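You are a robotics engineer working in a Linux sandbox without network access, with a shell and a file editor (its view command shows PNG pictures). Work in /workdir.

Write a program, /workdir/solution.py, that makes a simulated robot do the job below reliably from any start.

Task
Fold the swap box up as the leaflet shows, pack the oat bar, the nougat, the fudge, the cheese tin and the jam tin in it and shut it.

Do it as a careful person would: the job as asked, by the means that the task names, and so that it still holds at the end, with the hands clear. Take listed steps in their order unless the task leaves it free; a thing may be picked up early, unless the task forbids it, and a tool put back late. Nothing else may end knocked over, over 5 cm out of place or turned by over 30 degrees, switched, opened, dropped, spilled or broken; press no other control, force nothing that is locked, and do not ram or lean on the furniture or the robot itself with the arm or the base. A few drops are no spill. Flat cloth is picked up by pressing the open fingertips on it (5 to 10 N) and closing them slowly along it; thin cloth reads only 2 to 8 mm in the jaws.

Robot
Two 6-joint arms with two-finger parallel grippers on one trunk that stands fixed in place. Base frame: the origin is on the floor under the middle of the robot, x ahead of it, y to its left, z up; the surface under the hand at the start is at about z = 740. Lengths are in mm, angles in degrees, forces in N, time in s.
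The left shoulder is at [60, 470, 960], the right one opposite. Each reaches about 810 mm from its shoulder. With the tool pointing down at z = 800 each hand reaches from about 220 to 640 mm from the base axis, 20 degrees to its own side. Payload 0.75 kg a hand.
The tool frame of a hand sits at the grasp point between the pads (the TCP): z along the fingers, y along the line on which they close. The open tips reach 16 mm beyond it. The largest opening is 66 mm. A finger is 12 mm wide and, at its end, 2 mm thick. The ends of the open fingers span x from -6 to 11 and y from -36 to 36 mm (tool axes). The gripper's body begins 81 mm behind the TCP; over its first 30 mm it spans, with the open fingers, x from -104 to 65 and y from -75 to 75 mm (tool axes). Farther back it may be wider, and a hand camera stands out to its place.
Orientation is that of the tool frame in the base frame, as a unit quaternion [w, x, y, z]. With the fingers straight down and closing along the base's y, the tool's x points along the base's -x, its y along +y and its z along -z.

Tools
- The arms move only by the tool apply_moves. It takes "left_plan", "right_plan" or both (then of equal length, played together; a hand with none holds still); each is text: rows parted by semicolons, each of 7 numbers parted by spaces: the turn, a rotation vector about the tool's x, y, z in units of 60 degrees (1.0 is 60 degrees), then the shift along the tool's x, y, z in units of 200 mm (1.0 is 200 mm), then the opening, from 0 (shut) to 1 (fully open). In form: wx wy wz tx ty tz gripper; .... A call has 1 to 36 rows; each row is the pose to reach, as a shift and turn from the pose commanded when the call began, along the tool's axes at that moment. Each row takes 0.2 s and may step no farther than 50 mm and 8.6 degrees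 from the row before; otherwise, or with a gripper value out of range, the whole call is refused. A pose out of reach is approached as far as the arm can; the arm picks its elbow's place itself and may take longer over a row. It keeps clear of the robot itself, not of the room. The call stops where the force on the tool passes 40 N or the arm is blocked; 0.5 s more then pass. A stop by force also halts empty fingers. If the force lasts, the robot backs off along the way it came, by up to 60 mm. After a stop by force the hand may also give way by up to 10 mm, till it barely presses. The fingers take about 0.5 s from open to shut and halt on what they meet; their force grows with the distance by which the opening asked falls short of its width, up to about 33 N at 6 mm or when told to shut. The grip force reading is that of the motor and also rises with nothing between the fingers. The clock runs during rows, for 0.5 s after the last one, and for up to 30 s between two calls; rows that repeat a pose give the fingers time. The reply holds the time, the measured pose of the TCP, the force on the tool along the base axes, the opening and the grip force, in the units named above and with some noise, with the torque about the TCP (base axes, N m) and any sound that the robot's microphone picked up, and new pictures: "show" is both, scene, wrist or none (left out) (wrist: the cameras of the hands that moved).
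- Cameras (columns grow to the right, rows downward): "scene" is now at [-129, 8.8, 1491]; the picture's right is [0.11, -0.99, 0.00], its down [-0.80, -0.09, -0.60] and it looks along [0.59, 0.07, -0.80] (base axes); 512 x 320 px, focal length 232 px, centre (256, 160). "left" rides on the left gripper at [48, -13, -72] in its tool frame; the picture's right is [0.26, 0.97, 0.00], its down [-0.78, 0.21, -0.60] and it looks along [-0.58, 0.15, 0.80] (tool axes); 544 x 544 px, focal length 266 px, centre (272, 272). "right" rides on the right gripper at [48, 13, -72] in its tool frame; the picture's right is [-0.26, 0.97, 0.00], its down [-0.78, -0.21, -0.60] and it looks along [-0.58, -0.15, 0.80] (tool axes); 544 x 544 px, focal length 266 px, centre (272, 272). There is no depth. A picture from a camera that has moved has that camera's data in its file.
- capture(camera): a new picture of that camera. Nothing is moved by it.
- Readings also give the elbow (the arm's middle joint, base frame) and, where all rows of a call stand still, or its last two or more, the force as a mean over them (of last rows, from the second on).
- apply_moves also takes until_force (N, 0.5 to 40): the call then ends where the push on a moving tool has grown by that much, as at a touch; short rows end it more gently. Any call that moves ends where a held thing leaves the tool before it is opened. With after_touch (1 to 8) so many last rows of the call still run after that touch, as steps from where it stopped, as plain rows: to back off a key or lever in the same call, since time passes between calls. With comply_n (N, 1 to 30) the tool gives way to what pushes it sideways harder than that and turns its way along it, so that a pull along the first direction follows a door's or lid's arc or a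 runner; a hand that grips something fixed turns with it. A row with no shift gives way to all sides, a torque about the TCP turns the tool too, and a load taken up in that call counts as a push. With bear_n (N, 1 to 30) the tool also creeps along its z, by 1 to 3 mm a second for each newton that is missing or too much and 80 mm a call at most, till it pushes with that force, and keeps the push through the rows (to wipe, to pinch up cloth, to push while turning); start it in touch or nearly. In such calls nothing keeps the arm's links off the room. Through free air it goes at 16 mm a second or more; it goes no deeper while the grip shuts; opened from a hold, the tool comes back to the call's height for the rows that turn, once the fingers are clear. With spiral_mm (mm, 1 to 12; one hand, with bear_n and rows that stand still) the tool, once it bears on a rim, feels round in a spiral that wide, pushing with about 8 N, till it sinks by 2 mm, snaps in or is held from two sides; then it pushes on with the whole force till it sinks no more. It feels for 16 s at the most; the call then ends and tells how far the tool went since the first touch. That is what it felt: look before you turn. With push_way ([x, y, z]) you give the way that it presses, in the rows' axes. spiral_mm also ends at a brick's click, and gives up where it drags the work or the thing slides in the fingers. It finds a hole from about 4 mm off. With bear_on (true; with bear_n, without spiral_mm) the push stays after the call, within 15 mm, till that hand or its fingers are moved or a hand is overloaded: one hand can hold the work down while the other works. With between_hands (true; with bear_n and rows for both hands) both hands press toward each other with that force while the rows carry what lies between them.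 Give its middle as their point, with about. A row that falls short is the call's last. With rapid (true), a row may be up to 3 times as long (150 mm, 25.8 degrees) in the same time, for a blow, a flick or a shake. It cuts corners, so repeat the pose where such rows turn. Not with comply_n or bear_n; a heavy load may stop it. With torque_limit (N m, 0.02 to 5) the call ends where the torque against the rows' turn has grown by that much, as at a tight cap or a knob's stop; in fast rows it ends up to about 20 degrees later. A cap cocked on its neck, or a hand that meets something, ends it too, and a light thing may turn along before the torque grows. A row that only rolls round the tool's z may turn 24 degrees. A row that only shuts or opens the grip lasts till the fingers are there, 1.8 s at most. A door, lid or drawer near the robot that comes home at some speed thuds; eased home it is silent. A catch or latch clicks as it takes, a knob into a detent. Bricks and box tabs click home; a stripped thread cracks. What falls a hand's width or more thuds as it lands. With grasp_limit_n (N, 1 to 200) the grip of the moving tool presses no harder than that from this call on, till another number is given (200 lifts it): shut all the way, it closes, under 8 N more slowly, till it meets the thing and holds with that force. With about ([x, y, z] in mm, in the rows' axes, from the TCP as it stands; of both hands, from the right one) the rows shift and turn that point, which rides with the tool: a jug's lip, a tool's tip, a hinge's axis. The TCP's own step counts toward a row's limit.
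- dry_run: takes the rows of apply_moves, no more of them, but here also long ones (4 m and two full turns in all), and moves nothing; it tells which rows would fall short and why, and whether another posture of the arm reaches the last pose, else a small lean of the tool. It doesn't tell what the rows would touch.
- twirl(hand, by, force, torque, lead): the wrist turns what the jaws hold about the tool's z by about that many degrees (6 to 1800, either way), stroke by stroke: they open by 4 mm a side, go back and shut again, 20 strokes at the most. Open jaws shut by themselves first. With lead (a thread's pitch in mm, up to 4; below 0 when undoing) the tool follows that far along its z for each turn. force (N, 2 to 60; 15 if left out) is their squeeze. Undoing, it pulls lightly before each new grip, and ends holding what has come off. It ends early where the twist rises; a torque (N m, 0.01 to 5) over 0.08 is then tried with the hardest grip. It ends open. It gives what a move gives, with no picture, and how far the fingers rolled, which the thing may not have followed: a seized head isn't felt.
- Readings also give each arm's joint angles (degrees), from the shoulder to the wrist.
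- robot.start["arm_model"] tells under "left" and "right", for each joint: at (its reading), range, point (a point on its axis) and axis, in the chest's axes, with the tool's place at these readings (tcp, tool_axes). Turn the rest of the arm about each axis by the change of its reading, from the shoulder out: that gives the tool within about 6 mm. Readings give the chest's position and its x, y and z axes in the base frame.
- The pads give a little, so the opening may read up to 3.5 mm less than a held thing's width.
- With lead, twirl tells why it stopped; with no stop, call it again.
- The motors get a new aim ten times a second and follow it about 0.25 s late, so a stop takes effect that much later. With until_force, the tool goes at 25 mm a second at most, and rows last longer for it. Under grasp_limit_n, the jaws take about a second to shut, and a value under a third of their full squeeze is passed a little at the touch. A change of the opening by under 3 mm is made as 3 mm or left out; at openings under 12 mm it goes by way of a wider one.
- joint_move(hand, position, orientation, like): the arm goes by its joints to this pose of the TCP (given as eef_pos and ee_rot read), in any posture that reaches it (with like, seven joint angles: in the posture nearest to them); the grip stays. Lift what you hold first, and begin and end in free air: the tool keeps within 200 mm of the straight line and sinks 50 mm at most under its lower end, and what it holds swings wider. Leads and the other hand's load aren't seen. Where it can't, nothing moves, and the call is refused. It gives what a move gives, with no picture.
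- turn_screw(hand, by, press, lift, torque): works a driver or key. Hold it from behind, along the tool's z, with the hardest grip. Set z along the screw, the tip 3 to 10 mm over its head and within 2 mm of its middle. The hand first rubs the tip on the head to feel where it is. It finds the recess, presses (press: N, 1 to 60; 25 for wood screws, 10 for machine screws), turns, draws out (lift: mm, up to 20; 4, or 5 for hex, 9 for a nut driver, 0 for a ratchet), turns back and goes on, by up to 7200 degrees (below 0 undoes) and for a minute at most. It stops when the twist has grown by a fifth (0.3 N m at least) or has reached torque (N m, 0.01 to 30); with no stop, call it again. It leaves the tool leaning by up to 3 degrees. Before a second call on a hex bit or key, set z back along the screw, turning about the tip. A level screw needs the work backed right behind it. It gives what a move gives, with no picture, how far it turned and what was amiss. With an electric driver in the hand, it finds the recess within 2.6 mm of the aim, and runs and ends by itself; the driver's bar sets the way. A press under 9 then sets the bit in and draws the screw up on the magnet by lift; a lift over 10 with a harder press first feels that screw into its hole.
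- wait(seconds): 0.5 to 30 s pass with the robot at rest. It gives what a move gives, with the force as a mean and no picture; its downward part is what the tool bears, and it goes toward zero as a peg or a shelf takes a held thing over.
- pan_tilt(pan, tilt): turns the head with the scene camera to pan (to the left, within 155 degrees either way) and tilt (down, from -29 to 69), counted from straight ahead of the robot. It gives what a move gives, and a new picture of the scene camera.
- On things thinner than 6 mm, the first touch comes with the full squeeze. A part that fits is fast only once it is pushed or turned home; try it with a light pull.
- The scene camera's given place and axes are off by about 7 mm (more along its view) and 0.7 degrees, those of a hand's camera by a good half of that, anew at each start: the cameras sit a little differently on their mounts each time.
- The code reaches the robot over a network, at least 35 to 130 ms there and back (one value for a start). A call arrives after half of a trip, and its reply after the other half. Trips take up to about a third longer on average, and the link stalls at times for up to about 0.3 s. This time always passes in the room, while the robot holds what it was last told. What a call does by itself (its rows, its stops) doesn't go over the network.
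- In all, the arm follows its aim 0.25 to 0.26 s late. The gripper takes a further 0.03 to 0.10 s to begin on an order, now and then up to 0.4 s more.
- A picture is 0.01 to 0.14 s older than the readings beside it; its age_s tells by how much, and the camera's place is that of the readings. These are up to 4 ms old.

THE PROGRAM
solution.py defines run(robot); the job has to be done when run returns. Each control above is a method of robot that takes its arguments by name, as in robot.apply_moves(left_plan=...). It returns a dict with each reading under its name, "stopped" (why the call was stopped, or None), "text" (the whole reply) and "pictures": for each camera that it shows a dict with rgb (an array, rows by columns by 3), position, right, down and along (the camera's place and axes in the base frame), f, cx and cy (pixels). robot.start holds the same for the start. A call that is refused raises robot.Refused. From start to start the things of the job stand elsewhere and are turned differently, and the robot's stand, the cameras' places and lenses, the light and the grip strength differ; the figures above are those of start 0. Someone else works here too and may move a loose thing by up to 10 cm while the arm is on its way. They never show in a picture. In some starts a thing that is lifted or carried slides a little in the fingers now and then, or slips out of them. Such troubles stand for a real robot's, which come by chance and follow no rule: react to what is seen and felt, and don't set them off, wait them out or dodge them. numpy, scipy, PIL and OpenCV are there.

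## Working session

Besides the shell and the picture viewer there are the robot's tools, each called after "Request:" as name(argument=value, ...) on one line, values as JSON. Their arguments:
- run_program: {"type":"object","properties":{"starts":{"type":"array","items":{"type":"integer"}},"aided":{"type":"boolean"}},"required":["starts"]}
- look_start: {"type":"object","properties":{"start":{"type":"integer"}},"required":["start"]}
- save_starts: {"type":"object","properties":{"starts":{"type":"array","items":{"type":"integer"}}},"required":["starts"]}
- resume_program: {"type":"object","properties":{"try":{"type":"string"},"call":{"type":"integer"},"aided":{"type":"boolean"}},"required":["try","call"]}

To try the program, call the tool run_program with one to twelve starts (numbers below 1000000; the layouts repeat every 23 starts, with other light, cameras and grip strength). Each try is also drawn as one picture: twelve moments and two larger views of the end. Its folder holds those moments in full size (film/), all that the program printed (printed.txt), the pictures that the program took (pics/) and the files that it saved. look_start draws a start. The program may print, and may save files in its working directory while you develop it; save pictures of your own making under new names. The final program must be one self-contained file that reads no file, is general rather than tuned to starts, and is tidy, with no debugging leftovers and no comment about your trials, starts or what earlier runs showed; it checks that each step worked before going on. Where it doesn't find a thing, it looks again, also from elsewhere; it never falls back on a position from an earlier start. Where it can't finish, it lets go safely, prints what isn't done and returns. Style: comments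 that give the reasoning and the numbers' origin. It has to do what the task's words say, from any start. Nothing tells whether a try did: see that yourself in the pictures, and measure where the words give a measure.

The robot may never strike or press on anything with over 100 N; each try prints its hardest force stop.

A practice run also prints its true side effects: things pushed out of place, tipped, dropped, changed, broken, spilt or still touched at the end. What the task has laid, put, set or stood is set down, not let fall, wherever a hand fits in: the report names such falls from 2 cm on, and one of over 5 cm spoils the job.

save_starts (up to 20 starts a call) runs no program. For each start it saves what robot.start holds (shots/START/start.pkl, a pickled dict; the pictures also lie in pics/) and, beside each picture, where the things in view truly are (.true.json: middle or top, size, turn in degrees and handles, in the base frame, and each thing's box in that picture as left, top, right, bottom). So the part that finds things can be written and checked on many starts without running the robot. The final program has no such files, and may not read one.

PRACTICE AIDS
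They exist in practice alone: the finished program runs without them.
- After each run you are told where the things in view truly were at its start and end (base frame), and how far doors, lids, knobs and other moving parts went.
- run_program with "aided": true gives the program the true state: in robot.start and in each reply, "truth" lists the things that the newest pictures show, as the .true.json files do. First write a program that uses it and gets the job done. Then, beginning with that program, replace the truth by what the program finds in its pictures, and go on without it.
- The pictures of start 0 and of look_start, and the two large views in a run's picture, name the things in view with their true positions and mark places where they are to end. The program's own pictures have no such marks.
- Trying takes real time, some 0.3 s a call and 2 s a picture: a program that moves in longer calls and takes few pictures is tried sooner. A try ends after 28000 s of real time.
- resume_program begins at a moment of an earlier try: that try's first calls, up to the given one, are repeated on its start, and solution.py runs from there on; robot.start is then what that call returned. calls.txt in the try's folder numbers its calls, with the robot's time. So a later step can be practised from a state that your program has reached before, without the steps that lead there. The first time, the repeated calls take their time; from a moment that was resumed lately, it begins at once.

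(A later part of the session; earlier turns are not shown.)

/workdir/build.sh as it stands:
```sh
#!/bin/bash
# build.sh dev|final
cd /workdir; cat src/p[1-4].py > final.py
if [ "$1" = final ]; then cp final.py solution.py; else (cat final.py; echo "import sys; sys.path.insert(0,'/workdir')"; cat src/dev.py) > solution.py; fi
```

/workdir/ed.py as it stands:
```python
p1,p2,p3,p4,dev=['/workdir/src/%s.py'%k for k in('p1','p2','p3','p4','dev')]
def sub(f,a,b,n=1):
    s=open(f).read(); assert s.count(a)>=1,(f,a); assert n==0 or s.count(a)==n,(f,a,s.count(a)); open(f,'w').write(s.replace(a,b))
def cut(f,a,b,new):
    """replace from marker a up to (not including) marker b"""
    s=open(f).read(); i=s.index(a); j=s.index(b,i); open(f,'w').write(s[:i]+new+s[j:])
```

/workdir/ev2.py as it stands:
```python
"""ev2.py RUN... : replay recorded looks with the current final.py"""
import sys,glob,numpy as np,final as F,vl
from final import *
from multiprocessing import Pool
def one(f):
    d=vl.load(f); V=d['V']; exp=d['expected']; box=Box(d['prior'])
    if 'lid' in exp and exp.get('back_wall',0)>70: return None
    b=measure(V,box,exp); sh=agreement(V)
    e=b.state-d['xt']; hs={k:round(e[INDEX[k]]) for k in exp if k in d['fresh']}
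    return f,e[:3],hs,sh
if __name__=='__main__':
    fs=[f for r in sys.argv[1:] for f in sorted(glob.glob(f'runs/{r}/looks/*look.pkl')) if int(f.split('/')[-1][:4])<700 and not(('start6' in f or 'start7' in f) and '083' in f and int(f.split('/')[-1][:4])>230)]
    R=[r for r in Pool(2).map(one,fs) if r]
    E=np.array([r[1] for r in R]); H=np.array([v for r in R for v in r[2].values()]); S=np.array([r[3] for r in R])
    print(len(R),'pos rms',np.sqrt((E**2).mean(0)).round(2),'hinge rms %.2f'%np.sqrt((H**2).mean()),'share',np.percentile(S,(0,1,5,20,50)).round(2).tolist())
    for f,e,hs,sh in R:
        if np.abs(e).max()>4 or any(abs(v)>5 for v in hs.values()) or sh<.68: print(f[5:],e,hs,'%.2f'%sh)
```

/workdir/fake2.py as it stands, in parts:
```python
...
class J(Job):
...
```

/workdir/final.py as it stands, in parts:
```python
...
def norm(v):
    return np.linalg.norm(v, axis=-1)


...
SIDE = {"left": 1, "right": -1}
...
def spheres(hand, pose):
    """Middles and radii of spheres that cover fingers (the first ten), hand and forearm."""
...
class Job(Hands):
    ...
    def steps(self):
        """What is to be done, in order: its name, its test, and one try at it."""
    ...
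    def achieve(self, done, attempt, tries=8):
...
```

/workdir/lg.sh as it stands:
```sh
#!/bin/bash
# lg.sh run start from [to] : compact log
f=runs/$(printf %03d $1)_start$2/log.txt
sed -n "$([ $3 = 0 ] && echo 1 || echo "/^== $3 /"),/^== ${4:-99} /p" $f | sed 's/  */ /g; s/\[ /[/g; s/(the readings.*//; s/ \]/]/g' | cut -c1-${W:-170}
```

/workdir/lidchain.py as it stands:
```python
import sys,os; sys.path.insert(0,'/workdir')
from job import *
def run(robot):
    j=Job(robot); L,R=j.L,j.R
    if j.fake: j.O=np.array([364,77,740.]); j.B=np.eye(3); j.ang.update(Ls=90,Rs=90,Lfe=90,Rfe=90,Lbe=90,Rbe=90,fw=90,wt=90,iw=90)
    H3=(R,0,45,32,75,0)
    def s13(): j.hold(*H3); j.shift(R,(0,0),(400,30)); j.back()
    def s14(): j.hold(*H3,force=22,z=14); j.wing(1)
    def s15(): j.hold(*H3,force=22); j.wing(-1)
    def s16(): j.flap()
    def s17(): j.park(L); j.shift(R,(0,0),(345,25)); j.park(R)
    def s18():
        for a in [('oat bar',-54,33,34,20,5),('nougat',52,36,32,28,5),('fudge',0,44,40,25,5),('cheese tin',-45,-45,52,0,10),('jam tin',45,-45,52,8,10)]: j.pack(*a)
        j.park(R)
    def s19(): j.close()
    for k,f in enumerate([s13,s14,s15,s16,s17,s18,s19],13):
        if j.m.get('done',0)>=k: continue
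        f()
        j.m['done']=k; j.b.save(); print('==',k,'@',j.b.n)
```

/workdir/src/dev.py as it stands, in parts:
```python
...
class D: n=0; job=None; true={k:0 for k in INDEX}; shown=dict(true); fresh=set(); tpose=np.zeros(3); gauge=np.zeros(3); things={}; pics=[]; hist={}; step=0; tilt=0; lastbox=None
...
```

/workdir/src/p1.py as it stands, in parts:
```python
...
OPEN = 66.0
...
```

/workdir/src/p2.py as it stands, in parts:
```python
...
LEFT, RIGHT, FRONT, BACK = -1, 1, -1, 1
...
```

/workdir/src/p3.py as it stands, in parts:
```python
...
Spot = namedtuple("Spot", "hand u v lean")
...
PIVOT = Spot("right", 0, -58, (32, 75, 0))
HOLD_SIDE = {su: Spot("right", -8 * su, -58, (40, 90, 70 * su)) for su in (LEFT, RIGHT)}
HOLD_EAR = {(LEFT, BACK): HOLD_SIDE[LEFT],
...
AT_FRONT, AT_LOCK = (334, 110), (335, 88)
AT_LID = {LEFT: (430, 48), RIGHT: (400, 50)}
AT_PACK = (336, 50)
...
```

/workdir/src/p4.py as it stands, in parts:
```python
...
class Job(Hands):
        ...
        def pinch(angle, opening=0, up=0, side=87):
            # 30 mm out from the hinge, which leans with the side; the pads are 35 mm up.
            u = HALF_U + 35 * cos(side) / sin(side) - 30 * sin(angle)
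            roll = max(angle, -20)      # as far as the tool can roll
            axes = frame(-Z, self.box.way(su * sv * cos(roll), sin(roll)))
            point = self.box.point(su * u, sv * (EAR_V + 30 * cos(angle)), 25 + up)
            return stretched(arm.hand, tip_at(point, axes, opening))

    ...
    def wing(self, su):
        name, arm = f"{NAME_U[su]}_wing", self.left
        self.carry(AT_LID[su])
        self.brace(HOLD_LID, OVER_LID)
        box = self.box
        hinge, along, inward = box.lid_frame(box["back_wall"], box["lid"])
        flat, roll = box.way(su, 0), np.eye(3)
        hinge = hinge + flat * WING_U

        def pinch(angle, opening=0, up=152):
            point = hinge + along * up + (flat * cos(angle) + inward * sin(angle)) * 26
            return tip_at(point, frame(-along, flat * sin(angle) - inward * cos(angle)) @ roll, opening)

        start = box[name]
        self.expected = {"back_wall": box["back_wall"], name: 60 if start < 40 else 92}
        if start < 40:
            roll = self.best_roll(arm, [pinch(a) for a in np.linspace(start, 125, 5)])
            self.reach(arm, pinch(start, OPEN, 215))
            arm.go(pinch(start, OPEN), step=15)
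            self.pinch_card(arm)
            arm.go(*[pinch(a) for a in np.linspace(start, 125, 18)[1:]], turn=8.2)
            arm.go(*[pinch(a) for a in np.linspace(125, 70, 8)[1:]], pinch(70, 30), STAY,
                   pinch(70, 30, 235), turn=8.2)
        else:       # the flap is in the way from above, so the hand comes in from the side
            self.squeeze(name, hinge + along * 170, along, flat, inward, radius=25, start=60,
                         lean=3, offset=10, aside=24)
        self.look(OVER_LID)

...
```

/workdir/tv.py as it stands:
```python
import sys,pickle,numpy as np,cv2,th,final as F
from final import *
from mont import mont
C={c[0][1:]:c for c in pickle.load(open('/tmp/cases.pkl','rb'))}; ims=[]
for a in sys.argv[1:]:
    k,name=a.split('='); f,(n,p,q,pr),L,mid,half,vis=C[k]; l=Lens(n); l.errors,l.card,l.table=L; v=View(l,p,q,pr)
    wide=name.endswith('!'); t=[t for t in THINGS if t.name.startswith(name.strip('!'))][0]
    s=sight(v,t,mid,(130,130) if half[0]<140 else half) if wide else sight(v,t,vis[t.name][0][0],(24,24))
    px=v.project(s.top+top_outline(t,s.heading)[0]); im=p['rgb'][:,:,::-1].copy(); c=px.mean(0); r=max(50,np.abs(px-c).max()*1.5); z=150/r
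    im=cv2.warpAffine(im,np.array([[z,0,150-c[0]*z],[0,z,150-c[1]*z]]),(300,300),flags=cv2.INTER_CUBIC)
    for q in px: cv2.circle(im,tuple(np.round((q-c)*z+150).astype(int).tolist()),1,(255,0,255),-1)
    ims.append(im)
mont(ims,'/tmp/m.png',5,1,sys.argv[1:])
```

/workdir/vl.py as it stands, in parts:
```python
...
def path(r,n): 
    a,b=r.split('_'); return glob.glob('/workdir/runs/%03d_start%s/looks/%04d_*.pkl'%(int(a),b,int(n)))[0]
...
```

```bash
cd /workdir; grep -n -i "wing" lidchain.py | head; grep -n "152\|136" lidchain.py | head; W=130 ./lg.sh 83 0 10 11 | grep -v "carry\|pinch_wall\|release" | head -50
```

```text
8:    def s14(): j.hold(*H3,force=22,z=14); j.wing(1)
9:    def s15(): j.hold(*H3,force=22); j.wing(-1)
== 10 right_wing @402 t783
-- try @402
#409 look [403 52 3] d[-0.2 1. 0.2] 145/164 165/167 12/12 
#412 wing:1579 L e[3 -2 1] F[1 1 1] w65.9 
#413 wing:1580 L e[3 -2 1] F[3 1 2] w1.8 
#414 wing:1581 L e[2 -1 0] F[10 1 -5] w1.8 flap=-20 Rw=122 box[401 50 3]
#415 wing:1582 L e[1 -1 3] F[1 -1 -6] w29.9 flap=-6 Rw=61
#416 rise:1155<reach L e[0 0 1] F[0 0 -4] w29.9 lid=-3
#418 look [404 53 3] d[-0.1 0.8 0.1] 147/167 158/164 6/10 bw:27/30 Rw:59/61 
-- try @418
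#421 squeeze:1548<wing L e[3 -4 1] F[9 1 -6] w65.9 
#422 squeeze:1550<wing L e[3 -2 0] F[8 1 -6] w54.0 bw=34
#423 squeeze:1551<wing L e[9 2 4] F[0 -2 1] w28.4 lid=-0 Rw=99 box[399 52 5] !!stopped in row 7 (left hand): the held thing left t
#424 squeeze:1551<wing R e[-5 -6 0] F[8 12 12] w0.0 Rw=68 box[395 46 6]
#425 squeeze:1551<wing L e[4 1 6] F[9 0 -7] w28.4 Rw=78
#426 squeeze:1551<wing L e[3 3 4] F[9 2 -1] w28.8 Rw=81
#427 squeeze:1551<wing L e[3 3 4] F[5 2 1] w28.8 
#428 squeeze:1551<wing L e[3 3 4] F[6 3 2] w28.8 
#429 squeeze:1553<wing L e[8 5 7] F[9 0 -4] w0.0 Rw=68
#430 squeeze:1558<wing L e[0 -1 5] F[0 0 -5] w65.9 bw=30 Rw=61 box[394 47 8]
#433 look [397 50 9] d[-0.2 0.7 0.] 148/167 141/145 8/8 bw:29/30 Rw:59/61 
-- try @433
#434 rise:1150<reach R e[-4 -7 0] F[10 11 -3] w0.0 bw=28 box[391 40 8]
#446 look [393 48 3] d[-1.1 -1.1 0.4] 153/202 108/166 36/36 
#449 touch:1202<brace R e[-1 1 -5] F[-4 -6 11] w0.0 box[393 48 2]
#453 look [395 56 3] d[0.1 4.3 0.9] 126/171 118/164 1/12 BADLOOK
#456 squeeze:1548<wing L e[2 -3 -1] F[8 0 -6] w65.9 
#457 squeeze:1550<wing L e[1 -1 -2] F[9 1 -6] w54.0 bw=35
#458 squeeze:1551<wing L e[7 4 2] F[12 3 -3] w28.4 flap=-3 Rw=109 box[391 52 4]
#459 squeeze:1551<wing L e[5 5 1] F[14 2 -4] w28.4 Rw=111
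#460 squeeze:1551<wing L e[4 5 1] F[6 2 -1] w28.4 Rw=113
#461 squeeze:1551<wing L e[4 5 1] F[9 3 -1] w28.4 
#462 squeeze:1553<wing L e[7 6 -2] F[11 4 0] w4.0 bw=36 lid=-5 Rw=172
#463 squeeze:1558<wing L e[-42 -72 -30] F[2 -1 0] w29.9 bw=32 lid=-3 Rw=121 !!left hand out of reach, approached as far as the arm
#464 squeeze:1558<wing L e[-1 1 -2] F[0 0 -5] w65.9 bw=30 Rw=94
#467 look [393 56 5] d[0.2 0.5 0.3] 148/168 158/162 12/12 bw:27/30 Rw:94/94 
== 11 left_wing @467 t902
```

```bash
cd /workdir; grep -h "out of reach" runs/083_start*/log.txt | cut -c1-260 | head; grep -n "def wing" -A32 job.py | cut -c1-220 | head -60
```

```text
#463 squeeze:1558<wing L e[-42 -72 -30] F[ 2 -1  0] w29.9 bw=32 lid=-3 Rw=121 !!left hand out of reach, approached as far as the arm can: row 1 (row 1: the arm can't take that pose from this posture; short by 0.0 mm and 3.0 degrees)
225:    def wing(s,su,goal=125):
226-        H=s.L; name={-1:'Lw',1:'Rw'}[su]; h,t,n=s.lidframe(); U=s.D(su,0); h=h+U*96; M=np.eye(3)
227-        def P(e,w=0,a=152,r=26): return at(h+t*a+(U*cos(e)+n*sin(e))*r,frame(-t,U*sin(e)-n*cos(e))@M,w)
228-        e0=s.ang[name]
229-        if e0>45: return s.squeeze(H,name,h+t*170,t,U,n,off=10,out=24,lean=3)
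230-        M=s.flip(H,[P(e) for e in np.linspace(e0,goal,5)])
231-        s.reach(H,P(e0,66,215)); H.go(P(e0,66),P(e0),STAY,STAY,step=15,limit=200); s.rep('pinched',H)
232-        H.go(*[P(e) for e in np.linspace(e0,goal,18)[1:]],turn=8.2); s.rep('twist',H)
233-        H.go(*[P(e) for e in np.linspace(goal,70,8)[1:]],P(70,30),STAY,P(70,30,235),turn=8.2); s.ang[name]=65
234-    def flap(s,goal=115):
235-        H=s.L; b0,l0=s.ang.get('bw',0),s.ang.get('lid',0)
236-        def P(e,bw,lid,w=0,r=14):
237-            h,t,n=s.lidframe(bw,lid); return s.fork(h+t*172.3+(t*cos(e)+n*sin(e))*r,bw+lid+e,w,0)
238-        e0=s.ang.get('flap',0)
239-        s.reach(H,P(e0,b0,l0,66,70)); H.go(P(e0,b0,l0,66),P(e0,b0,l0),STAY,STAY,step=15,limit=200)
240-        path=[P(e0+(goal-e0)*k,b0+(24-b0)*k,l0+(3-l0)*k) for k in np.linspace(0,1,17)]
241-        H.go(*path[1:],turn=8.2); s.rep('flapmax',H)
242-        H.go(P(85,25,2),P(58,26,0),P(58,26,0,40),STAY,P(58,26,0,40,75),turn=8.2)
243-        s.ang.update(flap=55)
244-    def pack(s,name,u,v,width,lean,force):
245-        H=s.R; s.b.snap('scene')
246-        t=[t for t in s.b.last['truth'] if t['name']==name][0]; c=np.array(t['centre'],float)+np.r_[s.m.get('gauge',[0,0])[:2],0]
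247-        az=90 if 'tin' in name else (t['yaw'])%180
248-        R=leanb(lean,az); p=np.r_[c[:2],744.]+R[:,2]*[1,1,0]*4
249-        s.reach(H,at(p+Z*30,R,min(66,width+24)),z=100); H.go(at(p,R,min(66,width+24)),step=12)
250-        H.go((None,None,0),limit=force); w=H.w; s.rep(f'grip{name}',H)
251-        R=leanb(lean,90+s.yaw); q=s.W(u,v,7)+R[:,2]*[1,1,0]*6
252-        H.by(Z*75); back=s.D(0,-12*(v>0)); H.go(at(q+back+Z*70,R),at(q+back+Z*10,R),at(q+Z*6,R),step=20); s.rep('over',H)
253-        H.land(3); s.rep('down',H)
254-        H.go((None,None,min(66,w+8)),STAY,load=0); H.by(Z*70,step=15); H.sync(); s.b.snap('scene')
255-        for t in s.b.last['truth']:
256-            if t['name']==name: log(name,s.loc(np.array(t['centre'])),t['yaw'])
257-    def close(s):
```

```bash
cd /workdir; for s in 1 4 9; do echo "--- $s"; W=120 ./lg.sh 83 $s 10 12 | grep "squeeze:15[45][0-9]\|^==\|look.*w:" | grep "w=\|bw=\|^==\|look\|!!" | head -24; done
```

```text
--- 1
== 10 right_wing @436 t849
#452 look [407 53 1] d[0.7 -0. 0.5] 149/170 161/163 10/14 bw:27/30 Rw:62/61 
#456 squeeze:1550<wing L e[1 -3 0] F[9 1 -6] w54.0 bw=35
#457 squeeze:1551<wing L e[6 1 3] F[11 2 -4] w28.3 lid=-0 flap=-6 Rw=111 box[405 57 3]
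#459 squeeze:1553<wing L e[5 4 1] F[10 3 0] w4.3 bw=36 lid=-5 Rw=172
#460 squeeze:1558<wing L e[0 -4 1] F[0 -1 -5] w66.0 bw=30 Rw=92
#463 look [405 56 4] d[0.7 0.2 0.6] 150/169 158/161 10/14 bw:28/30 Rw:91/92 
== 11 left_wing @463 t910
#492 look [434 48 2] d[1.1 -0.4 0.2] 144/166 157/161 13/15 bw:28/31 Lw:62/62 
#496 squeeze:1550<wing L e[1 -1 1] F[3 1 -5] w53.8 bw=35 lid=-1
#497 squeeze:1551<wing L e[-4 -2 0] F[-8 3 1] w29.3 bw=33 flap=-6 Lw=108
#498 squeeze:1553<wing L e[-3 0 -1] F[-5 3 3] w3.8 bw=36 lid=-5 Lw=172 box[435 49 -1]
#499 squeeze:1558<wing L e[-1 -1 0] F[1 0 -6] w65.8 bw=31 Lw=92
#502 look [436 47 -2] d[1.4 -0.2 0.2] 144/166 156/160 26/32 bw:28/31 Lw:90/92 
== 12 flap @502 t983
--- 4
== 10 right_wing @445 t856
#461 look [406 53 3] d[-0.3 -0.1 0.1] 149/165 156/162 7/13 bw:26/30 Rw:57/61 
#465 squeeze:1550<wing L e[3 -3 0] F[9 1 -5] w54.0 bw=34
#466 squeeze:1551<wing L e[8 3 4] F[2 -1 0] w28.6 lid=-1 flap=-6 Rw=104 box[394 54 5] !!stopped in row 7 (left hand): th
#467 squeeze:1551<wing R e[-5 -6 0] F[5 7 12] w0.0 Rw=69 box[390 47 7]
#468 squeeze:1551<wing L e[4 0 6] F[10 1 -7] w28.5 Rw=80
#469 squeeze:1551<wing L e[2 2 4] F[3 1 -1] w28.6 Rw=84
#470 squeeze:1553<wing L e[5 5 4] F[6 2 0] w4.0 bw=37 Rw=145
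#471 squeeze:1558<wing L e[1 1 7] F[1 0 -5] w65.9 bw=30 Rw=76
#474 look [400 50 8] d[0. 0.3 0.2] 153/166 140/146 10/10 bw:28/30 Rw:73/76 
#498 squeeze:1550<wing L e[4 -1 -1] F[7 0 -6] w53.9 bw=35
#499 squeeze:1551<wing L e[9 3 2] F[10 1 -5] w29.0 Rw=117 box[381 50 3]
#500 squeeze:1551<wing L e[5 3 1] F[12 1 -4] w29.1 Rw=122
#503 squeeze:1553<wing L e[8 5 0] F[8 2 -1] w4.7 lid=-4 Rw=172
#504 squeeze:1558<wing L e[4 0 0] F[1 -1 -5] w65.8 bw=30 Rw=92
#507 look [391 53 4] d[0.2 0.8 0.2] 152/168 163/164 8/14 bw:27/30 Rw:90/92 
== 11 left_wing @507 t973
#536 look [430 48 2] d[0.7 -0.1 -0.1] 150/165 155/162 7/14 bw:27/30 Lw:62/61 
#540 squeeze:1550<wing L e[2 -1 2] F[4 1 -7] w54.6 bw=35
#541 squeeze:1551<wing L e[-3 -1 -1] F[-7 3 -5] w29.3 bw=32 lid=0 flap=-7 Lw=107 box[420 46 0]
#542 squeeze:1553<wing L e[-1 0 -1] F[-9 2 2] w3.5 bw=36 lid=-5 Lw=172
#543 squeeze:1558<wing L e[1 1 0] F[0 -1 -6] w66.0 bw=30 Lw=92
#546 look [432 47 -1] d[1. -0.2 -0.] 135/158 149/163 29/33 bw:27/30 Lw:88/92 
== 12 flap @546 t1046
--- 9
== 10 right_wing @433 t866
#449 look [402 52 3] d[0. 0.4 0.1] 148/167 165/167 5/5 bw:29/30 Rw:64/61 
#453 squeeze:1550<wing L e[0 0 0] F[8 0 -6] w53.9 bw=36
#454 squeeze:1551<wing L e[7 5 5] F[12 2 -4] w28.4 flap=-6 Rw=105 box[396 56 6]
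#455 squeeze:1551<wing L e[5 6 3] F[7 2 1] w28.4 Rw=107
#456 squeeze:1551<wing L e[3 4 2] F[11 4 1] w28.4 bw=34 Rw=111
#458 squeeze:1553<wing L e[4 4 2] F[12 1 -5] w4.1 bw=38 lid=-5 Rw=172
#459 squeeze:1558<wing L e[-2 -1 0] F[-1 0 -6] w66.0 bw=30 lid=-2 Rw=94
#462 look [400 55 7] d[0.2 0.5 0.2] 144/160 164/164 4/4 bw:28/30 Rw:91/94 
== 11 left_wing @462 t930
#493 look [428 41 2] d[0.5 -0.1 -0.] 147/168 161/164 5/5 bw:22/24 Lw:16/17? 
#502 look [428 41 2] d[0.9 -0.7 -0.4] 143/164 165/166 3/3 bw:22/24 Lw:61/61 
#506 squeeze:1550<wing L e[2 -1 -1] F[4 1 -8] w53.9 bw=29
#507 squeeze:1551<wing L e[-6 0 -1] F[-6 4 -3] w29.0 Lw=95 box[425 41 0]
#509 squeeze:1553<wing L e[-4 1 -1] F[-8 3 3] w2.6 lid=-6 flap=-6 Lw=172
#510 squeeze:1558<wing L e[-2 -1 -1] F[-1 -1 -6] w65.8 bw=26 Lw=90
#513 look [431 36 -2] d[1. -0.8 -0.3] 144/164 161/164 4/5 bw:23/26 Lw:91/90 
== 12 flap @513 t1032
```

```bash
cd /workdir; export OMP_NUM_THREADS=1; python3 - <<'E'
from ed import *
sub(p4,"def pinch(angle, opening=0, up=152):","def pinch(angle, opening=0, up=146):")
sub(p4,"pinch(start, OPEN, 215)","pinch(start, OPEN, 205)")
sub(p4,"pinch(70, 30, 235)","pinch(70, 30, 195)")
sub(p3,"AT_LID = {LEFT: (430, 48), RIGHT: (400, 50)}","AT_LID = {LEFT: (430, 38), RIGHT: (400, 38)}")
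E
./build.sh dev; python3 fake2.py 0 0 2>&1 | cut -c1-120 | head; for s in 1 3 5 9 13 15; do python3 fake2.py $s 3 2>&1 | grep -v "parts" | cut -c1-120 | head -4; done
```

```text
  WARN 408 ['reach:1183', 'wing:1598', 'achieve:1388'] parts left 23.0
  WARN 409 ['wing:1599', 'achieve:1388'] parts left 17.0
  WARN 411 ['wing:1601', 'achieve:1388'] parts left 13.0
  WARN 412 ['wing:1602', 'achieve:1388'] parts left 6.0
  WARN 418 ['squeeze:1568', 'wing:1605', 'achieve:1388'] parts left 15.0
  WARN 453 ['wing:1601', 'achieve:1388'] parts left 12.0
  WARN 454 ['wing:1602', 'achieve:1388'] parts left 13.0
  WARN 460 ['squeeze:1568', 'wing:1605', 'achieve:1388'] parts left 21.0
  WARN 470 ['flap:1764', 'achieve:1388'] parts left 15.0
  WARN 471 ['flap:1765', 'achieve:1388'] parts left 15.0
  WARN 130 ['prise:1446', 'side:1414', 'achieve:1388'] hands 6.0
calls 618 t 1101
  WARN 114 ['prise:1446', 'side:1414', 'achieve:1388'] hands 6.0
calls 602 t 1069
  WARN 114 ['prise:1446', 'side:1414', 'achieve:1388'] hands 6.0
calls 602 t 1071
  WARN 131 ['prise:1446', 'side:1414', 'achieve:1388'] hands 6.0
calls 619 t 1103
  WARN 131 ['prise:1446', 'side:1414', 'achieve:1388'] hands 6.0
calls 619 t 1103
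  WARN 130 ['prise:1446', 'side:1414', 'achieve:1388'] hands 6.0
calls 631 t 1123
```

```bash
cd /workdir; export OMP_NUM_THREADS=1; sed -n 1446p final.py; cat > /tmp/t.py <<'E'
import sys; sys.path.insert(0,'/workdir')
import fake2; from fake2 import *
class G(Fake):
    def chk(s,w):
        super().chk(w); (P,r),(Q,t)=[spheres(h,s.st[h]) for h in SIDE]; D=norm(P[:,None]-Q)-r[:,None]-t
        k=tuple(job.expected); 
        if D.min()<M.get(k,(99,))[0]: M[k]=(D.min().round(),np.unravel_index(D.argmin(),D.shape))
for skew in(-5,0,3,5):
    M={}; f=G(0); job=fake2.job=J(f); job.skew=skew
    for name,done,attempt in job.steps():
        job.achieve(done,attempt,4)
        if name=='inner wall': break
    print('R',skew,{k[-1] if k else '':(int(v[0]),int(v[1][0]),int(v[1][1])) for k,v in M.items() if v[0]<25})
E
python3 /tmp/t.py | grep -v WARN
```

```text
            arm.go(*[section.pose(hinge + length * cos(a), z + length * sin(a), t=t) for a in angles],
R -5 {'left_side': (22, 23, 21)}
R 0 {'left_side': (12, 23, 21)}
R 3 {'left_side': (6, 23, 21)}
R 5 {'left_side': (2, 23, 21)}
```

```bash
cd /workdir; export OMP_NUM_THREADS=1; python3 - <<'E'
from ed import *
sub(p3,'HOLD_SIDE = {su: Spot("right", -8 * su, -58, (40, 90, 70 * su)) for su in (LEFT, RIGHT)}','HOLD_SIDE = {LEFT: Spot("right", 8, -58, (42, 93, -70)), RIGHT: Spot("right", -8, -58, (40, 90, 70))}')
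E
./build.sh dev; python3 /tmp/t.py | cut -c1-120
```

```text
R -5 {}
R 0 {'left_side': (21, 23, 21)}
R 3 {'left_side': (15, 23, 21)}
  WARN 114 ['prise:1446', 'side:1414', 'achieve:1388'] hands 11.0
R 5 {'left_side': (11, 23, 21)}
```

Request:
run_program(starts=[6,7,12,13,14,15,16,17,18,19,1,10], aided=true)

```text
start 6: the program ran to its end; ended at 1272 s after 819 calls; force stops 0; side effects: none; picture: runs/084_start6/film.png
truly, at the start (base frame, mm): swap box middle [458.0, 55.0, 741.0], turned 7.0 degrees; oat bar middle [346.0, -203.0, 749.0], turned -112.0 degrees; swap box inside top [457.0, 57.0, 743.0], turned 7.0 degrees; nougat middle [494.0, -229.0, 749.0], turned -87.0 degrees; fudge middle [573.0, -208.0, 748.0], turned -71.0 degrees; cheese tin middle [310.0, -368.0, 749.0], turned -108.0 degrees; jam tin middle [505.0, -368.0, 749.0], turned -56.0 degrees; swap box left side middle [332.0, 40.0, 741.0], turned to 0.0 degrees (shut 90.0, open 0.0); swap box left front ear middle [346.0, -76.0, 741.0], turned to -0.0 degrees (shut 90.0, open 0.0); swap box left back ear middle [319.0, 155.0, 741.0], turned to 0.0 degrees (shut 90.0, open 0.0); swap box front wall middle [471.0, -60.0, 741.0], turned to -0.0 degrees (shut 90.0, open 0.0); swap box wall top middle [475.0, -88.0, 741.0], turned to -0.0 degrees (shut 90.0, open 0.0); swap box back wall middle [444.0, 171.0, 741.0], turned to -0.0 degrees (shut 90.0, open 0.0); swap box inner wall middle [478.0, -115.0, 741.0], turned to 0.0 degrees (shut 90.0, open 0.0); swap box right side middle [583.0, 70.0, 741.0], turned to 0.0 degrees (shut 90.0, open 0.0); swap box left lid wing middle [315.0, 270.0, 741.0], turned to 0.0 degrees (shut 90.0, open 0.0)
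truly, at the end (base frame, mm): swap box middle [339.0, 42.0, 741.0], turned 3.0 degrees; oat bar middle [280.0, 71.0, 752.0], turned -87.0 degrees; swap box inside top [339.0, 44.0, 743.0], turned 3.0 degrees; nougat middle [394.0, 86.0, 752.0], turned -88.0 degrees; fudge middle [334.0, 91.0, 751.0], turned -87.0 degrees; cheese tin middle [293.0, -2.0, 752.0], turned -107.0 degrees; jam tin middle [383.0, 5.0, 752.0], turned -55.0 degrees; swap box wall top middle [344.0, -46.0, 791.0], turned to 83.9 degrees (shut 90.0, open 0.0); swap box front wall middle [344.0, -49.0, 766.0], turned to 89.4 degrees (shut 90.0, open 0.0); swap box inner wall middle [343.0, -42.0, 767.0], turned to 95.2 degrees (shut 90.0, open 0.0); swap box lid flap middle [343.0, -38.0, 764.0], turned to 85.2 degrees (shut 90.0, open 0.0); swap box lid middle [338.0, 49.0, 787.0], turned to 94.6 degrees (shut 90.0, open 0.0); swap box right side middle [440.0, 48.0, 766.0], turned to 90.5 degrees (shut 90.0, open 0.0); swap box right lid wing middle [434.0, 52.0, 768.0], turned to 92.9 degrees (shut 90.0, open 0.0); swap box left side middle [237.0, 37.0, 766.0], turned to 90.0 degrees (shut 90.0, open 0.0); swap box left lid wing middle [243.0, 41.0, 768.0], turned to 93.4 degrees (shut 90.0, open 0.0)
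truly, parts that move: swap box left side turns from 90 (shut) to 0 (open) degrees: 0 at the start, 0 to 159.4 on the way, 90 at the end; swap box left front ear turns from 90 (shut) to 0 (open) degrees: -0 at the start, -73.2 to 172.1 on the way, 89.6 at the end; swap box left back ear turns from 90 (shut) to 0 (open) degrees: 0 at the start, -73.1 to 172 on the way, 89.4 at the end; swap box front wall turns from 90 (shut) to 0 (open) degrees: -0 at the start, -0.2 to 91.6 on the way, 89.4 at the end; swap box wall top turns from 90 (shut) to 0 (open) degrees: -0 at the start, -0.6 to 98.6 on the way, 83.9 at the end; swap box back wall turns from 90 (shut) to 0 (open) degrees: -0 at the start, -2.3 to 90.6 on the way, 87.6 at the end; swap box inner wall turns from 90 (shut) to 0 (open) degrees: 0 at the start, -0.3 to 109.9 on the way, 95.2 at the end; swap box right side turns from 90 (shut) to 0 (open) degrees: 0 at the start, 0 to 160.6 on the way, 90.5 at the end
DONE

start 7: the program ran to its end; ended at 1359 s after 837 calls; force stops 0; side effects: none; picture: runs/084_start7/film.png
truly, at the start (base frame, mm): swap box middle [425.0, 68.0, 741.0], turned 6.0 degrees; oat bar middle [356.0, -241.0, 749.0], turned -75.0 degrees; swap box inside top [425.0, 70.0, 743.0], turned 6.0 degrees; nougat middle [465.0, -305.0, 749.0], turned -89.0 degrees; fudge middle [507.0, -183.0, 748.0], turned -73.0 degrees; cheese tin middle [425.0, -398.0, 749.0], turned -78.0 degrees; jam tin middle [532.0, -383.0, 749.0], turned -99.0 degrees; swap box left side middle [300.0, 54.0, 741.0], turned to 0.0 degrees (shut 90.0, open 0.0); swap box left front ear middle [312.0, -63.0, 741.0], turned to -0.0 degrees (shut 90.0, open 0.0); swap box front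 wall middle [438.0, -48.0, 741.0], turned to -0.0 degrees (shut 90.0, open 0.0); swap box left back ear middle [287.0, 169.0, 741.0], turned to 0.0 degrees (shut 90.0, open 0.0); swap box wall top middle [441.0, -75.0, 741.0], turned to -0.0 degrees (shut 90.0, open 0.0); swap box back wall middle [412.0, 183.0, 741.0], turned to -0.0 degrees (shut 90.0, open 0.0); swap box inner wall middle [444.0, -103.0, 741.0], turned to 0.0 degrees (shut 90.0, open 0.0); swap box right side middle [550.0, 81.0, 741.0], turned to 0.0 degrees (shut 90.0, open 0.0); swap box right front ear middle [563.0, -35.0, 741.0], turned to -0.0 degrees (shut 90.0, open 0.0)
truly, at the end (base frame, mm): swap box middle [333.0, 53.0, 741.0], turned 3.0 degrees; swap box wall top middle [337.0, -35.0, 791.0], turned to 83.2 degrees (shut 90.0, open 0.0); swap box front wall middle [337.0, -38.0, 766.0], turned to 89.5 degrees (shut 90.0, open 0.0); swap box inner wall middle [337.0, -31.0, 767.0], turned to 95.9 degrees (shut 90.0, open 0.0); swap box lid middle [332.0, 60.0, 787.0], turned to 94.6 degrees (shut 90.0, open 0.0); video camera middle [430.0, 500.0, 780.0], turned -90.0 degrees; swap box right side middle [434.0, 58.0, 766.0], turned to 89.7 degrees (shut 90.0, open 0.0); swap box back wall middle [328.0, 146.0, 766.0], turned to 87.6 degrees (shut 90.0, open 0.0); swap box left side middle [231.0, 48.0, 766.0], turned to 89.9 degrees (shut 90.0, open 0.0); swap box left lid wing middle [236.0, 53.0, 768.0], turned to 92.2 degrees (shut 90.0, open 0.0); swap box left back ear middle [254.0, 138.0, 766.0], turned to 89.4 degrees (shut 90.0, open 0.0); box leaflet middle [728.0, -90.0, 873.0], turned -96.0 degrees; napkin middle [489.0, -630.0, 758.0], its own corners [[439.0, -542.0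, 746.0], [400.0, -713.0, 746.0], [579.0, -729.0, 754.0], [580.0, -558.0, 746.0]], 34% lying open
truly, parts that move: swap box left side turns from 90 (shut) to 0 (open) degrees: 0 at the start, 0 to 160.2 on the way, 89.9 at the end; swap box left front ear turns from 90 (shut) to 0 (open) degrees: -0 at the start, -75.9 to 172 on the way, 89.6 at the end; swap box front wall turns from 90 (shut) to 0 (open) degrees: -0 at the start, -3.2 to 90.7 on the way, 89.5 at the end; swap box left back ear turns from 90 (shut) to 0 (open) degrees: 0 at the start, -75.8 to 172 on the way, 89.4 at the end; swap box wall top turns from 90 (shut) to 0 (open) degrees: -0 at the start, -0.5 to 97.7 on the way, 83.2 at the end; swap box back wall turns from 90 (shut) to 0 (open) degrees: -0 at the start, -2.9 to 90.6 on the way, 87.6 at the end; swap box inner wall turns from 90 (shut) to 0 (open) degrees: 0 at the start, -0.2 to 110.4 on the way, 95.9 at the end; swap box right side turns from 90 (shut) to 0 (open) degrees: 0 at the start, 0 to 161.4 on the way, 89.7 at the end
Backing off: stopped in row 4 (left hand): the arm was blocked; the commanded pose is now the measured one
Backing off: the nougat isn't in the jaws
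Backing off: the nougat isn't in the jaws
DONE

start 12: the program ran to its end; ended at 1455 s after 916 calls; force stops 0; side effects: none; picture: runs/084_start12/film.png
truly, at the start (base frame, mm): swap box middle [378.0, 57.0, 741.0], turned -4.0 degrees; oat bar middle [305.0, -211.0, 749.0], turned -65.0 degrees; swap box inside top [378.0, 59.0, 743.0], turned -4.0 degrees; nougat middle [401.0, -229.0, 749.0], turned -69.0 degrees; fudge middle [490.0, -221.0, 748.0], turned -107.0 degrees; cheese tin middle [315.0, -351.0, 749.0], turned -80.0 degrees; jam tin middle [459.0, -330.0, 749.0], turned -60.0 degrees; swap box front wall middle [371.0, -59.0, 741.0], turned to -0.0 degrees (shut 90.0, open 0.0); swap box wall top middle [369.0, -87.0, 741.0], turned to -0.0 degrees (shut 90.0, open 0.0); swap box left side middle [252.0, 65.0, 741.0], turned to 0.0 degrees (shut 90.0, open 0.0); swap box left front ear middle [245.0, -52.0, 741.0], turned to -0.0 degrees (shut 90.0, open 0.0); swap box inner wall middle [368.0, -114.0, 741.0], turned to 0.0 degrees (shut 90.0, open 0.0); swap box right side middle [504.0, 49.0, 741.0], turned to 0.0 degrees (shut 90.0, open 0.0); swap box right front ear middle [497.0, -68.0, 741.0], turned to -0.0 degrees (shut 90.0, open 0.0); swap box back wall middle [385.0, 173.0, 741.0], turned to -0.0 degrees (shut 90.0, open 0.0); swap box left back ear middle [259.0, 180.0, 741.0], turned to 0.0 degrees (shut 90.0, open 0.0)
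truly, at the end (base frame, mm): swap box middle [332.0, 48.0, 741.0], turned 2.0 degrees; oat bar middle [275.0, 78.0, 752.0], turned -87.0 degrees; swap box inside top [332.0, 50.0, 743.0], turned 2.0 degrees; nougat middle [401.0, -229.0, 749.0], turned -69.0 degrees; fudge middle [490.0, -221.0, 748.0], turned -107.0 degrees; cheese tin middle [315.0, -351.0, 749.0], turned -80.0 degrees; jam tin middle [459.0, -330.0, 749.0], turned -60.0 degrees; swap box lid flap middle [321.0, 344.0, 854.0], turned to 57.8 degrees (shut 90.0, open 0.0); swap box wall top middle [335.0, -40.0, 791.0], turned to 85.1 degrees (shut 90.0, open 0.0); swap box front wall middle [335.0, -44.0, 766.0], turned to 89.4 degrees (shut 90.0, open 0.0); swap box inner wall middle [335.0, -37.0, 767.0], turned to 94.0 degrees (shut 90.0, open 0.0); swap box right lid wing middle [420.0, 261.0, 818.0], turned to 92.5 degrees (shut 90.0, open 0.0); swap box lid middle [324.0, 262.0, 799.0], turned to -1.7 degrees (shut 90.0, open 0.0); swap box left lid wing middle [228.0, 254.0, 818.0], turned to 92.4 degrees (shut 90.0, open 0.0); swap box right side middle [433.0, 52.0, 766.0], turned to 90.7 degrees (shut 90.0, open 0.0); swap box left side middle [231.0, 44.0, 766.0], turned to 90.9 degrees (shut 90.0, open 0.0)
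truly, parts that move: swap box front wall turns from 90 (shut) to 0 (open) degrees: -0 at the start, -2.9 to 90.9 on the way, 89.4 at the end; swap box wall top turns from 90 (shut) to 0 (open) degrees: -0 at the start, -0.4 to 97.9 on the way, 85.1 at the end; swap box left side turns from 90 (shut) to 0 (open) degrees: 0 at the start, 0 to 160.2 on the way, 90.9 at the end; swap box left front ear turns from 90 (shut) to 0 (open) degrees: -0 at the start, -76.5 to 172 on the way, 89.6 at the end; swap box inner wall turns from 90 (shut) to 0 (open) degrees: 0 at the start, -0.1 to 110.3 on the way, 94 at the end; swap box right side turns from 90 (shut) to 0 (open) degrees: 0 at the start, 0 to 161.4 on the way, 90.7 at the end; swap box right front ear turns from 90 (shut) to 0 (open) degrees: -0 at the start, -78.9 to 172 on the way, 89.6 at the end; swap box back wall turns from 90 (shut) to 0 (open) degrees: -0 at the start, -4.2 to 34.9 on the way, 26 at the end
Backing off: stopped in row 4 (left hand): the arm was blocked; the commanded pose is now the measured one
Backing off: stopped in row 4 (left hand): the arm was blocked; the commanded pose is now the measured one
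Backing off: the nougat isn't in the jaws
Backing off: the nougat isn't in the jaws
Backing off: the nougat isn't in the jaws
Backing off: the nougat isn't in the jaws
Backing off: the nougat isn't in the jaws
Backing off: the nougat isn't in the jaws
Backing off: the nougat isn't in the jaws
Backing off: the nougat isn't in the jaws
NOT DONE 14 packing the nougat @ 723

start 13: the program ran to its end; ended at 1306 s after 826 calls; force stops 0; side effects: none; picture: runs/084_start13/film.png
truly, at the start (base frame, mm): swap box middle [414.0, 42.0, 741.0], turned 32.0 degrees; oat bar middle [308.0, -204.0, 749.0], turned -101.0 degrees; swap box inside top [413.0, 43.0, 743.0], turned 32.0 degrees; nougat middle [450.0, -224.0, 749.0], turned -92.0 degrees; fudge middle [531.0, -226.0, 748.0], turned -80.0 degrees; cheese tin middle [337.0, -312.0, 749.0], turned -101.0 degrees; jam tin middle [480.0, -319.0, 749.0], turned -40.0 degrees; swap box left side middle [308.0, -25.0, 741.0], turned to 0.0 degrees (shut 90.0, open 0.0); swap box back wall middle [352.0, 140.0, 741.0], turned to -0.0 degrees (shut 90.0, open 0.0); swap box left back ear middle [246.0, 73.0, 741.0], turned to 0.0 degrees (shut 90.0, open 0.0); swap box front wall middle [476.0, -57.0, 741.0], turned to -0.0 degrees (shut 90.0, open 0.0); swap box left front ear middle [370.0, -125.0, 741.0], turned to -0.0 degrees (shut 90.0, open 0.0); swap box right side middle [521.0, 109.0, 741.0], turned to 0.0 degrees (shut 90.0, open 0.0); swap box wall top middle [491.0, -80.0, 741.0], turned to -0.0 degrees (shut 90.0, open 0.0); swap box right back ear middle [459.0, 207.0, 741.0], turned to 0.0 degrees (shut 90.0, open 0.0); swap box lid middle [293.0, 234.0, 741.0], turned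 to -0.0 degrees (shut 90.0, open 0.0)
truly, at the end (base frame, mm): swap box middle [339.0, 42.0, 741.0], turned 3.0 degrees; oat bar middle [281.0, 74.0, 752.0], turned -87.0 degrees; swap box inside top [339.0, 44.0, 743.0], turned 3.0 degrees; nougat middle [395.0, 77.0, 752.0], turned -88.0 degrees; fudge middle [335.0, 86.0, 751.0], turned -87.0 degrees; cheese tin middle [295.0, -3.0, 752.0], turned -98.0 degrees; jam tin middle [388.0, 0.0, 752.0], turned -37.0 degrees; swap box wall top middle [344.0, -47.0, 791.0], turned to 82.7 degrees (shut 90.0, open 0.0); swap box front wall middle [344.0, -50.0, 766.0], turned to 89.5 degrees (shut 90.0, open 0.0); swap box inner wall middle [343.0, -43.0, 767.0], turned to 96.4 degrees (shut 90.0, open 0.0); swap box lid flap middle [343.0, -38.0, 764.0], turned to 85.2 degrees (shut 90.0, open 0.0); swap box lid middle [339.0, 49.0, 787.0], turned to 94.6 degrees (shut 90.0, open 0.0); swap box right side middle [441.0, 47.0, 766.0], turned to 89.6 degrees (shut 90.0, open 0.0); swap box right lid wing middle [435.0, 51.0, 768.0], turned to 92.5 degrees (shut 90.0, open 0.0); swap box left side middle [238.0, 37.0, 766.0], turned to 90.4 degrees (shut 90.0, open 0.0); swap box left lid wing middle [243.0, 42.0, 768.0], turned to 91.9 degrees (shut 90.0, open 0.0)
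truly, parts that move: swap box left side turns from 90 (shut) to 0 (open) degrees: 0 at the start, 0 to 159.9 on the way, 90.4 at the end; swap box back wall turns from 90 (shut) to 0 (open) degrees: -0 at the start, -2.7 to 90.6 on the way, 87.6 at the end; swap box left back ear turns from 90 (shut) to 0 (open) degrees: 0 at the start, -74.7 to 172 on the way, 89.5 at the end; swap box front wall turns from 90 (shut) to 0 (open) degrees: -0 at the start, -3.2 to 92.2 on the way, 89.5 at the end; swap box left front ear turns from 90 (shut) to 0 (open) degrees: -0 at the start, -74.8 to 172 on the way, 89.6 at the end; swap box right side turns from 90 (shut) to 0 (open) degrees: 0 at the start, 0 to 160 on the way, 89.6 at the end; swap box wall top turns from 90 (shut) to 0 (open) degrees: -0 at the start, -0.4 to 97.6 on the way, 82.7 at the end; swap box right back ear turns from 90 (shut) to 0 (open) degrees: 0 at the start, -75.3 to 172.1 on the way, 89.5 at the end
Backing off: stopped in row 4 (left hand): the arm was blocked; the commanded pose is now the measured one
DONE

start 14: the program ran to its end; ended at 1290 s after 830 calls; force stops 0; side effects: none; picture: runs/084_start14/film.png
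truly, at the start (base frame, mm): swap box middle [407.0, 106.0, 741.0], turned -5.0 degrees; oat bar middle [346.0, -195.0, 749.0], turned -106.0 degrees; swap box inside top [407.0, 107.0, 743.0], turned -5.0 degrees; nougat middle [437.0, -178.0, 749.0], turned -81.0 degrees; fudge middle [538.0, -117.0, 748.0], turned -102.0 degrees; cheese tin middle [362.0, -354.0, 749.0], turned -94.0 degrees; jam tin middle [546.0, -308.0, 749.0], turned -77.0 degrees; swap box front wall middle [397.0, -10.0, 741.0], turned to -0.0 degrees (shut 90.0, open 0.0); swap box left side middle [281.0, 116.0, 741.0], turned to 0.0 degrees (shut 90.0, open 0.0); swap box left front ear middle [272.0, -1.0, 741.0], turned to -0.0 degrees (shut 90.0, open 0.0); swap box wall top middle [395.0, -38.0, 741.0], turned to -0.0 degrees (shut 90.0, open 0.0); swap box inner wall middle [393.0, -65.0, 741.0], turned to 0.0 degrees (shut 90.0, open 0.0); swap box back wall middle [417.0, 222.0, 741.0], turned to -0.0 degrees (shut 90.0, open 0.0); swap box left back ear middle [291.0, 232.0, 741.0], turned to 0.0 degrees (shut 90.0, open 0.0); swap box right side middle [533.0, 95.0, 741.0], turned to 0.0 degrees (shut 90.0, open 0.0); swap box right front ear middle [523.0, -22.0, 741.0], turned to -0.0 degrees (shut 90.0, open 0.0)
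truly, at the end (base frame, mm): swap box middle [329.0, 43.0, 741.0], turned 3.0 degrees; oat bar middle [272.0, 74.0, 752.0], turned -87.0 degrees; swap box inside top [329.0, 45.0, 743.0], turned 3.0 degrees; nougat middle [385.0, 81.0, 752.0], turned -89.0 degrees; fudge middle [325.0, 85.0, 751.0], turned -87.0 degrees; cheese tin middle [286.0, 1.0, 752.0], turned -92.0 degrees; jam tin middle [376.0, 3.0, 752.0], turned -75.0 degrees; swap box wall top middle [333.0, -45.0, 791.0], turned to 83.5 degrees (shut 90.0, open 0.0); swap box front wall middle [334.0, -48.0, 766.0], turned to 89.5 degrees (shut 90.0, open 0.0); swap box inner wall middle [333.0, -41.0, 767.0], turned to 95.6 degrees (shut 90.0, open 0.0); swap box lid flap middle [333.0, -37.0, 764.0], turned to 85.1 degrees (shut 90.0, open 0.0); swap box lid middle [329.0, 50.0, 787.0], turned to 94.6 degrees (shut 90.0, open 0.0); swap box right side middle [431.0, 48.0, 766.0], turned to 90.6 degrees (shut 90.0, open 0.0); swap box right lid wing middle [425.0, 52.0, 768.0], turned to 92.3 degrees (shut 90.0, open 0.0); swap box left side middle [228.0, 39.0, 766.0], turned to 89.9 degrees (shut 90.0, open 0.0); swap box left lid wing middle [233.0, 43.0, 768.0], turned to 92.1 degrees (shut 90.0, open 0.0)
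truly, parts that move: swap box front wall turns from 90 (shut) to 0 (open) degrees: -0 at the start, -2.7 to 90.7 on the way, 89.5 at the end; swap box left side turns from 90 (shut) to 0 (open) degrees: 0 at the start, 0 to 161.4 on the way, 89.9 at the end; swap box left front ear turns from 90 (shut) to 0 (open) degrees: -0 at the start, -78.9 to 172 on the way, 89.6 at the end; swap box wall top turns from 90 (shut) to 0 (open) degrees: -0 at the start, -0.5 to 97.9 on the way, 83.5 at the end; swap box inner wall turns from 90 (shut) to 0 (open) degrees: 0 at the start, -0.2 to 110.2 on the way, 95.6 at the end; swap box back wall turns from 90 (shut) to 0 (open) degrees: -0 at the start, -2.3 to 90.5 on the way, 87.6 at the end; swap box left back ear turns from 90 (shut) to 0 (open) degrees: 0 at the start, -78.9 to 172 on the way, 89.4 at the end; swap box right side turns from 90 (shut) to 0 (open) degrees: 0 at the start, 0 to 161.1 on the way, 90.6 at the end
Backing off: stopped in row 4 (left hand): the arm was blocked; the commanded pose is now the measured one
DONE

start 15: the program ran to its end; ended at 1432 s after 916 calls; force stops 1, the hardest at 40 N; side effects: none; picture: runs/084_start15/film.png
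truly, at the start (base frame, mm): swap box middle [446.0, 27.0, 741.0], turned -11.0 degrees; oat bar middle [231.0, -254.0, 749.0], turned -97.0 degrees; swap box inside top [446.0, 29.0, 743.0], turned -11.0 degrees; nougat middle [391.0, -236.0, 749.0], turned -67.0 degrees; fudge middle [467.0, -266.0, 748.0], turned -89.0 degrees; cheese tin middle [304.0, -281.0, 749.0], turned -68.0 degrees; jam tin middle [521.0, -379.0, 749.0], turned -48.0 degrees; swap box left side middle [322.0, 52.0, 741.0], turned to 0.0 degrees (shut 90.0, open 0.0); swap box left front ear middle [299.0, -63.0, 741.0], turned to -0.0 degrees (shut 90.0, open 0.0); swap box front wall middle [423.0, -87.0, 741.0], turned to -0.0 degrees (shut 90.0, open 0.0); swap box left back ear middle [345.0, 166.0, 741.0], turned to 0.0 degrees (shut 90.0, open 0.0); swap box wall top middle [418.0, -114.0, 741.0], turned to -0.0 degrees (shut 90.0, open 0.0); swap box back wall middle [469.0, 142.0, 741.0], turned to -0.0 degrees (shut 90.0, open 0.0); swap box inner wall middle [412.0, -141.0, 741.0], turned to 0.0 degrees (shut 90.0, open 0.0); napkin middle [439.0, -630.0, 758.0], its own corners [[389.0, -542.0, 746.0], [350.0, -713.0, 746.0], [529.0, -729.0, 754.0], [530.0, -558.0, 746.0]], 34% lying open; wooden tray middle [440.0, -630.0, 755.0], turned -90.0 degrees
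truly, at the end (base frame, mm): swap box middle [338.0, 47.0, 741.0], turned 2.0 degrees; oat bar middle [278.0, 79.0, 752.0], turned -87.0 degrees; swap box inside top [338.0, 49.0, 743.0], turned 2.0 degrees; nougat middle [389.0, 88.0, 752.0], turned -87.0 degrees; fudge middle [340.0, 90.0, 751.0], turned -87.0 degrees; cheese tin middle [294.0, -1.0, 752.0], turned -67.0 degrees; jam tin middle [384.0, 1.0, 752.0], turned -45.0 degrees; swap box wall top middle [341.0, -41.0, 791.0], turned to 84.3 degrees (shut 90.0, open 0.0); swap box front wall middle [341.0, -45.0, 766.0], turned to 89.4 degrees (shut 90.0, open 0.0); swap box inner wall middle [341.0, -37.0, 767.0], turned to 94.9 degrees (shut 90.0, open 0.0); swap box lid flap middle [341.0, -33.0, 764.0], turned to 85.2 degrees (shut 90.0, open 0.0); swap box lid middle [337.0, 54.0, 787.0], turned to 94.6 degrees (shut 90.0, open 0.0); video camera middle [380.0, 500.0, 780.0], turned -90.0 degrees; swap box right side middle [439.0, 51.0, 766.0], turned to 90.1 degrees (shut 90.0, open 0.0); swap box right lid wing middle [433.0, 55.0, 768.0], turned to 93.7 degrees (shut 90.0, open 0.0); swap box left side middle [237.0, 43.0, 766.0], turned to 91.1 degrees (shut 90.0, open 0.0)
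truly, parts that move: swap box left side turns from 90 (shut) to 0 (open) degrees: 0 at the start, 0 to 160.9 on the way, 91.1 at the end; swap box left front ear turns from 90 (shut) to 0 (open) degrees: -0 at the start, -77.7 to 172 on the way, 89.6 at the end; swap box front wall turns from 90 (shut) to 0 (open) degrees: -0 at the start, -0.2 to 91.3 on the way, 89.4 at the end; swap box left back ear turns from 90 (shut) to 0 (open) degrees: 0 at the start, -77.7 to 172 on the way, 89.5 at the end; swap box wall top turns from 90 (shut) to 0 (open) degrees: -0 at the start, -0.7 to 98 on the way, 84.3 at the end; swap box back wall turns from 90 (shut) to 0 (open) degrees: -0 at the start, -2.4 to 90.5 on the way, 87.6 at the end; swap box inner wall turns from 90 (shut) to 0 (open) degrees: 0 at the start, -0.3 to 109.8 on the way, 94.9 at the end; swap box right front ear turns from 90 (shut) to 0 (open) degrees: -0 at the start, -75.2 to 172 on the way, 89.6 at the end
Backing off: stopped in row 3 (left hand): the force on the tool passed its limit at 40 N (the readings are from after the stop); the commanded pose is now the measured one
Backing off: the nougat isn't in the jaws
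Backing off: the nougat isn't in the jaws
DONE

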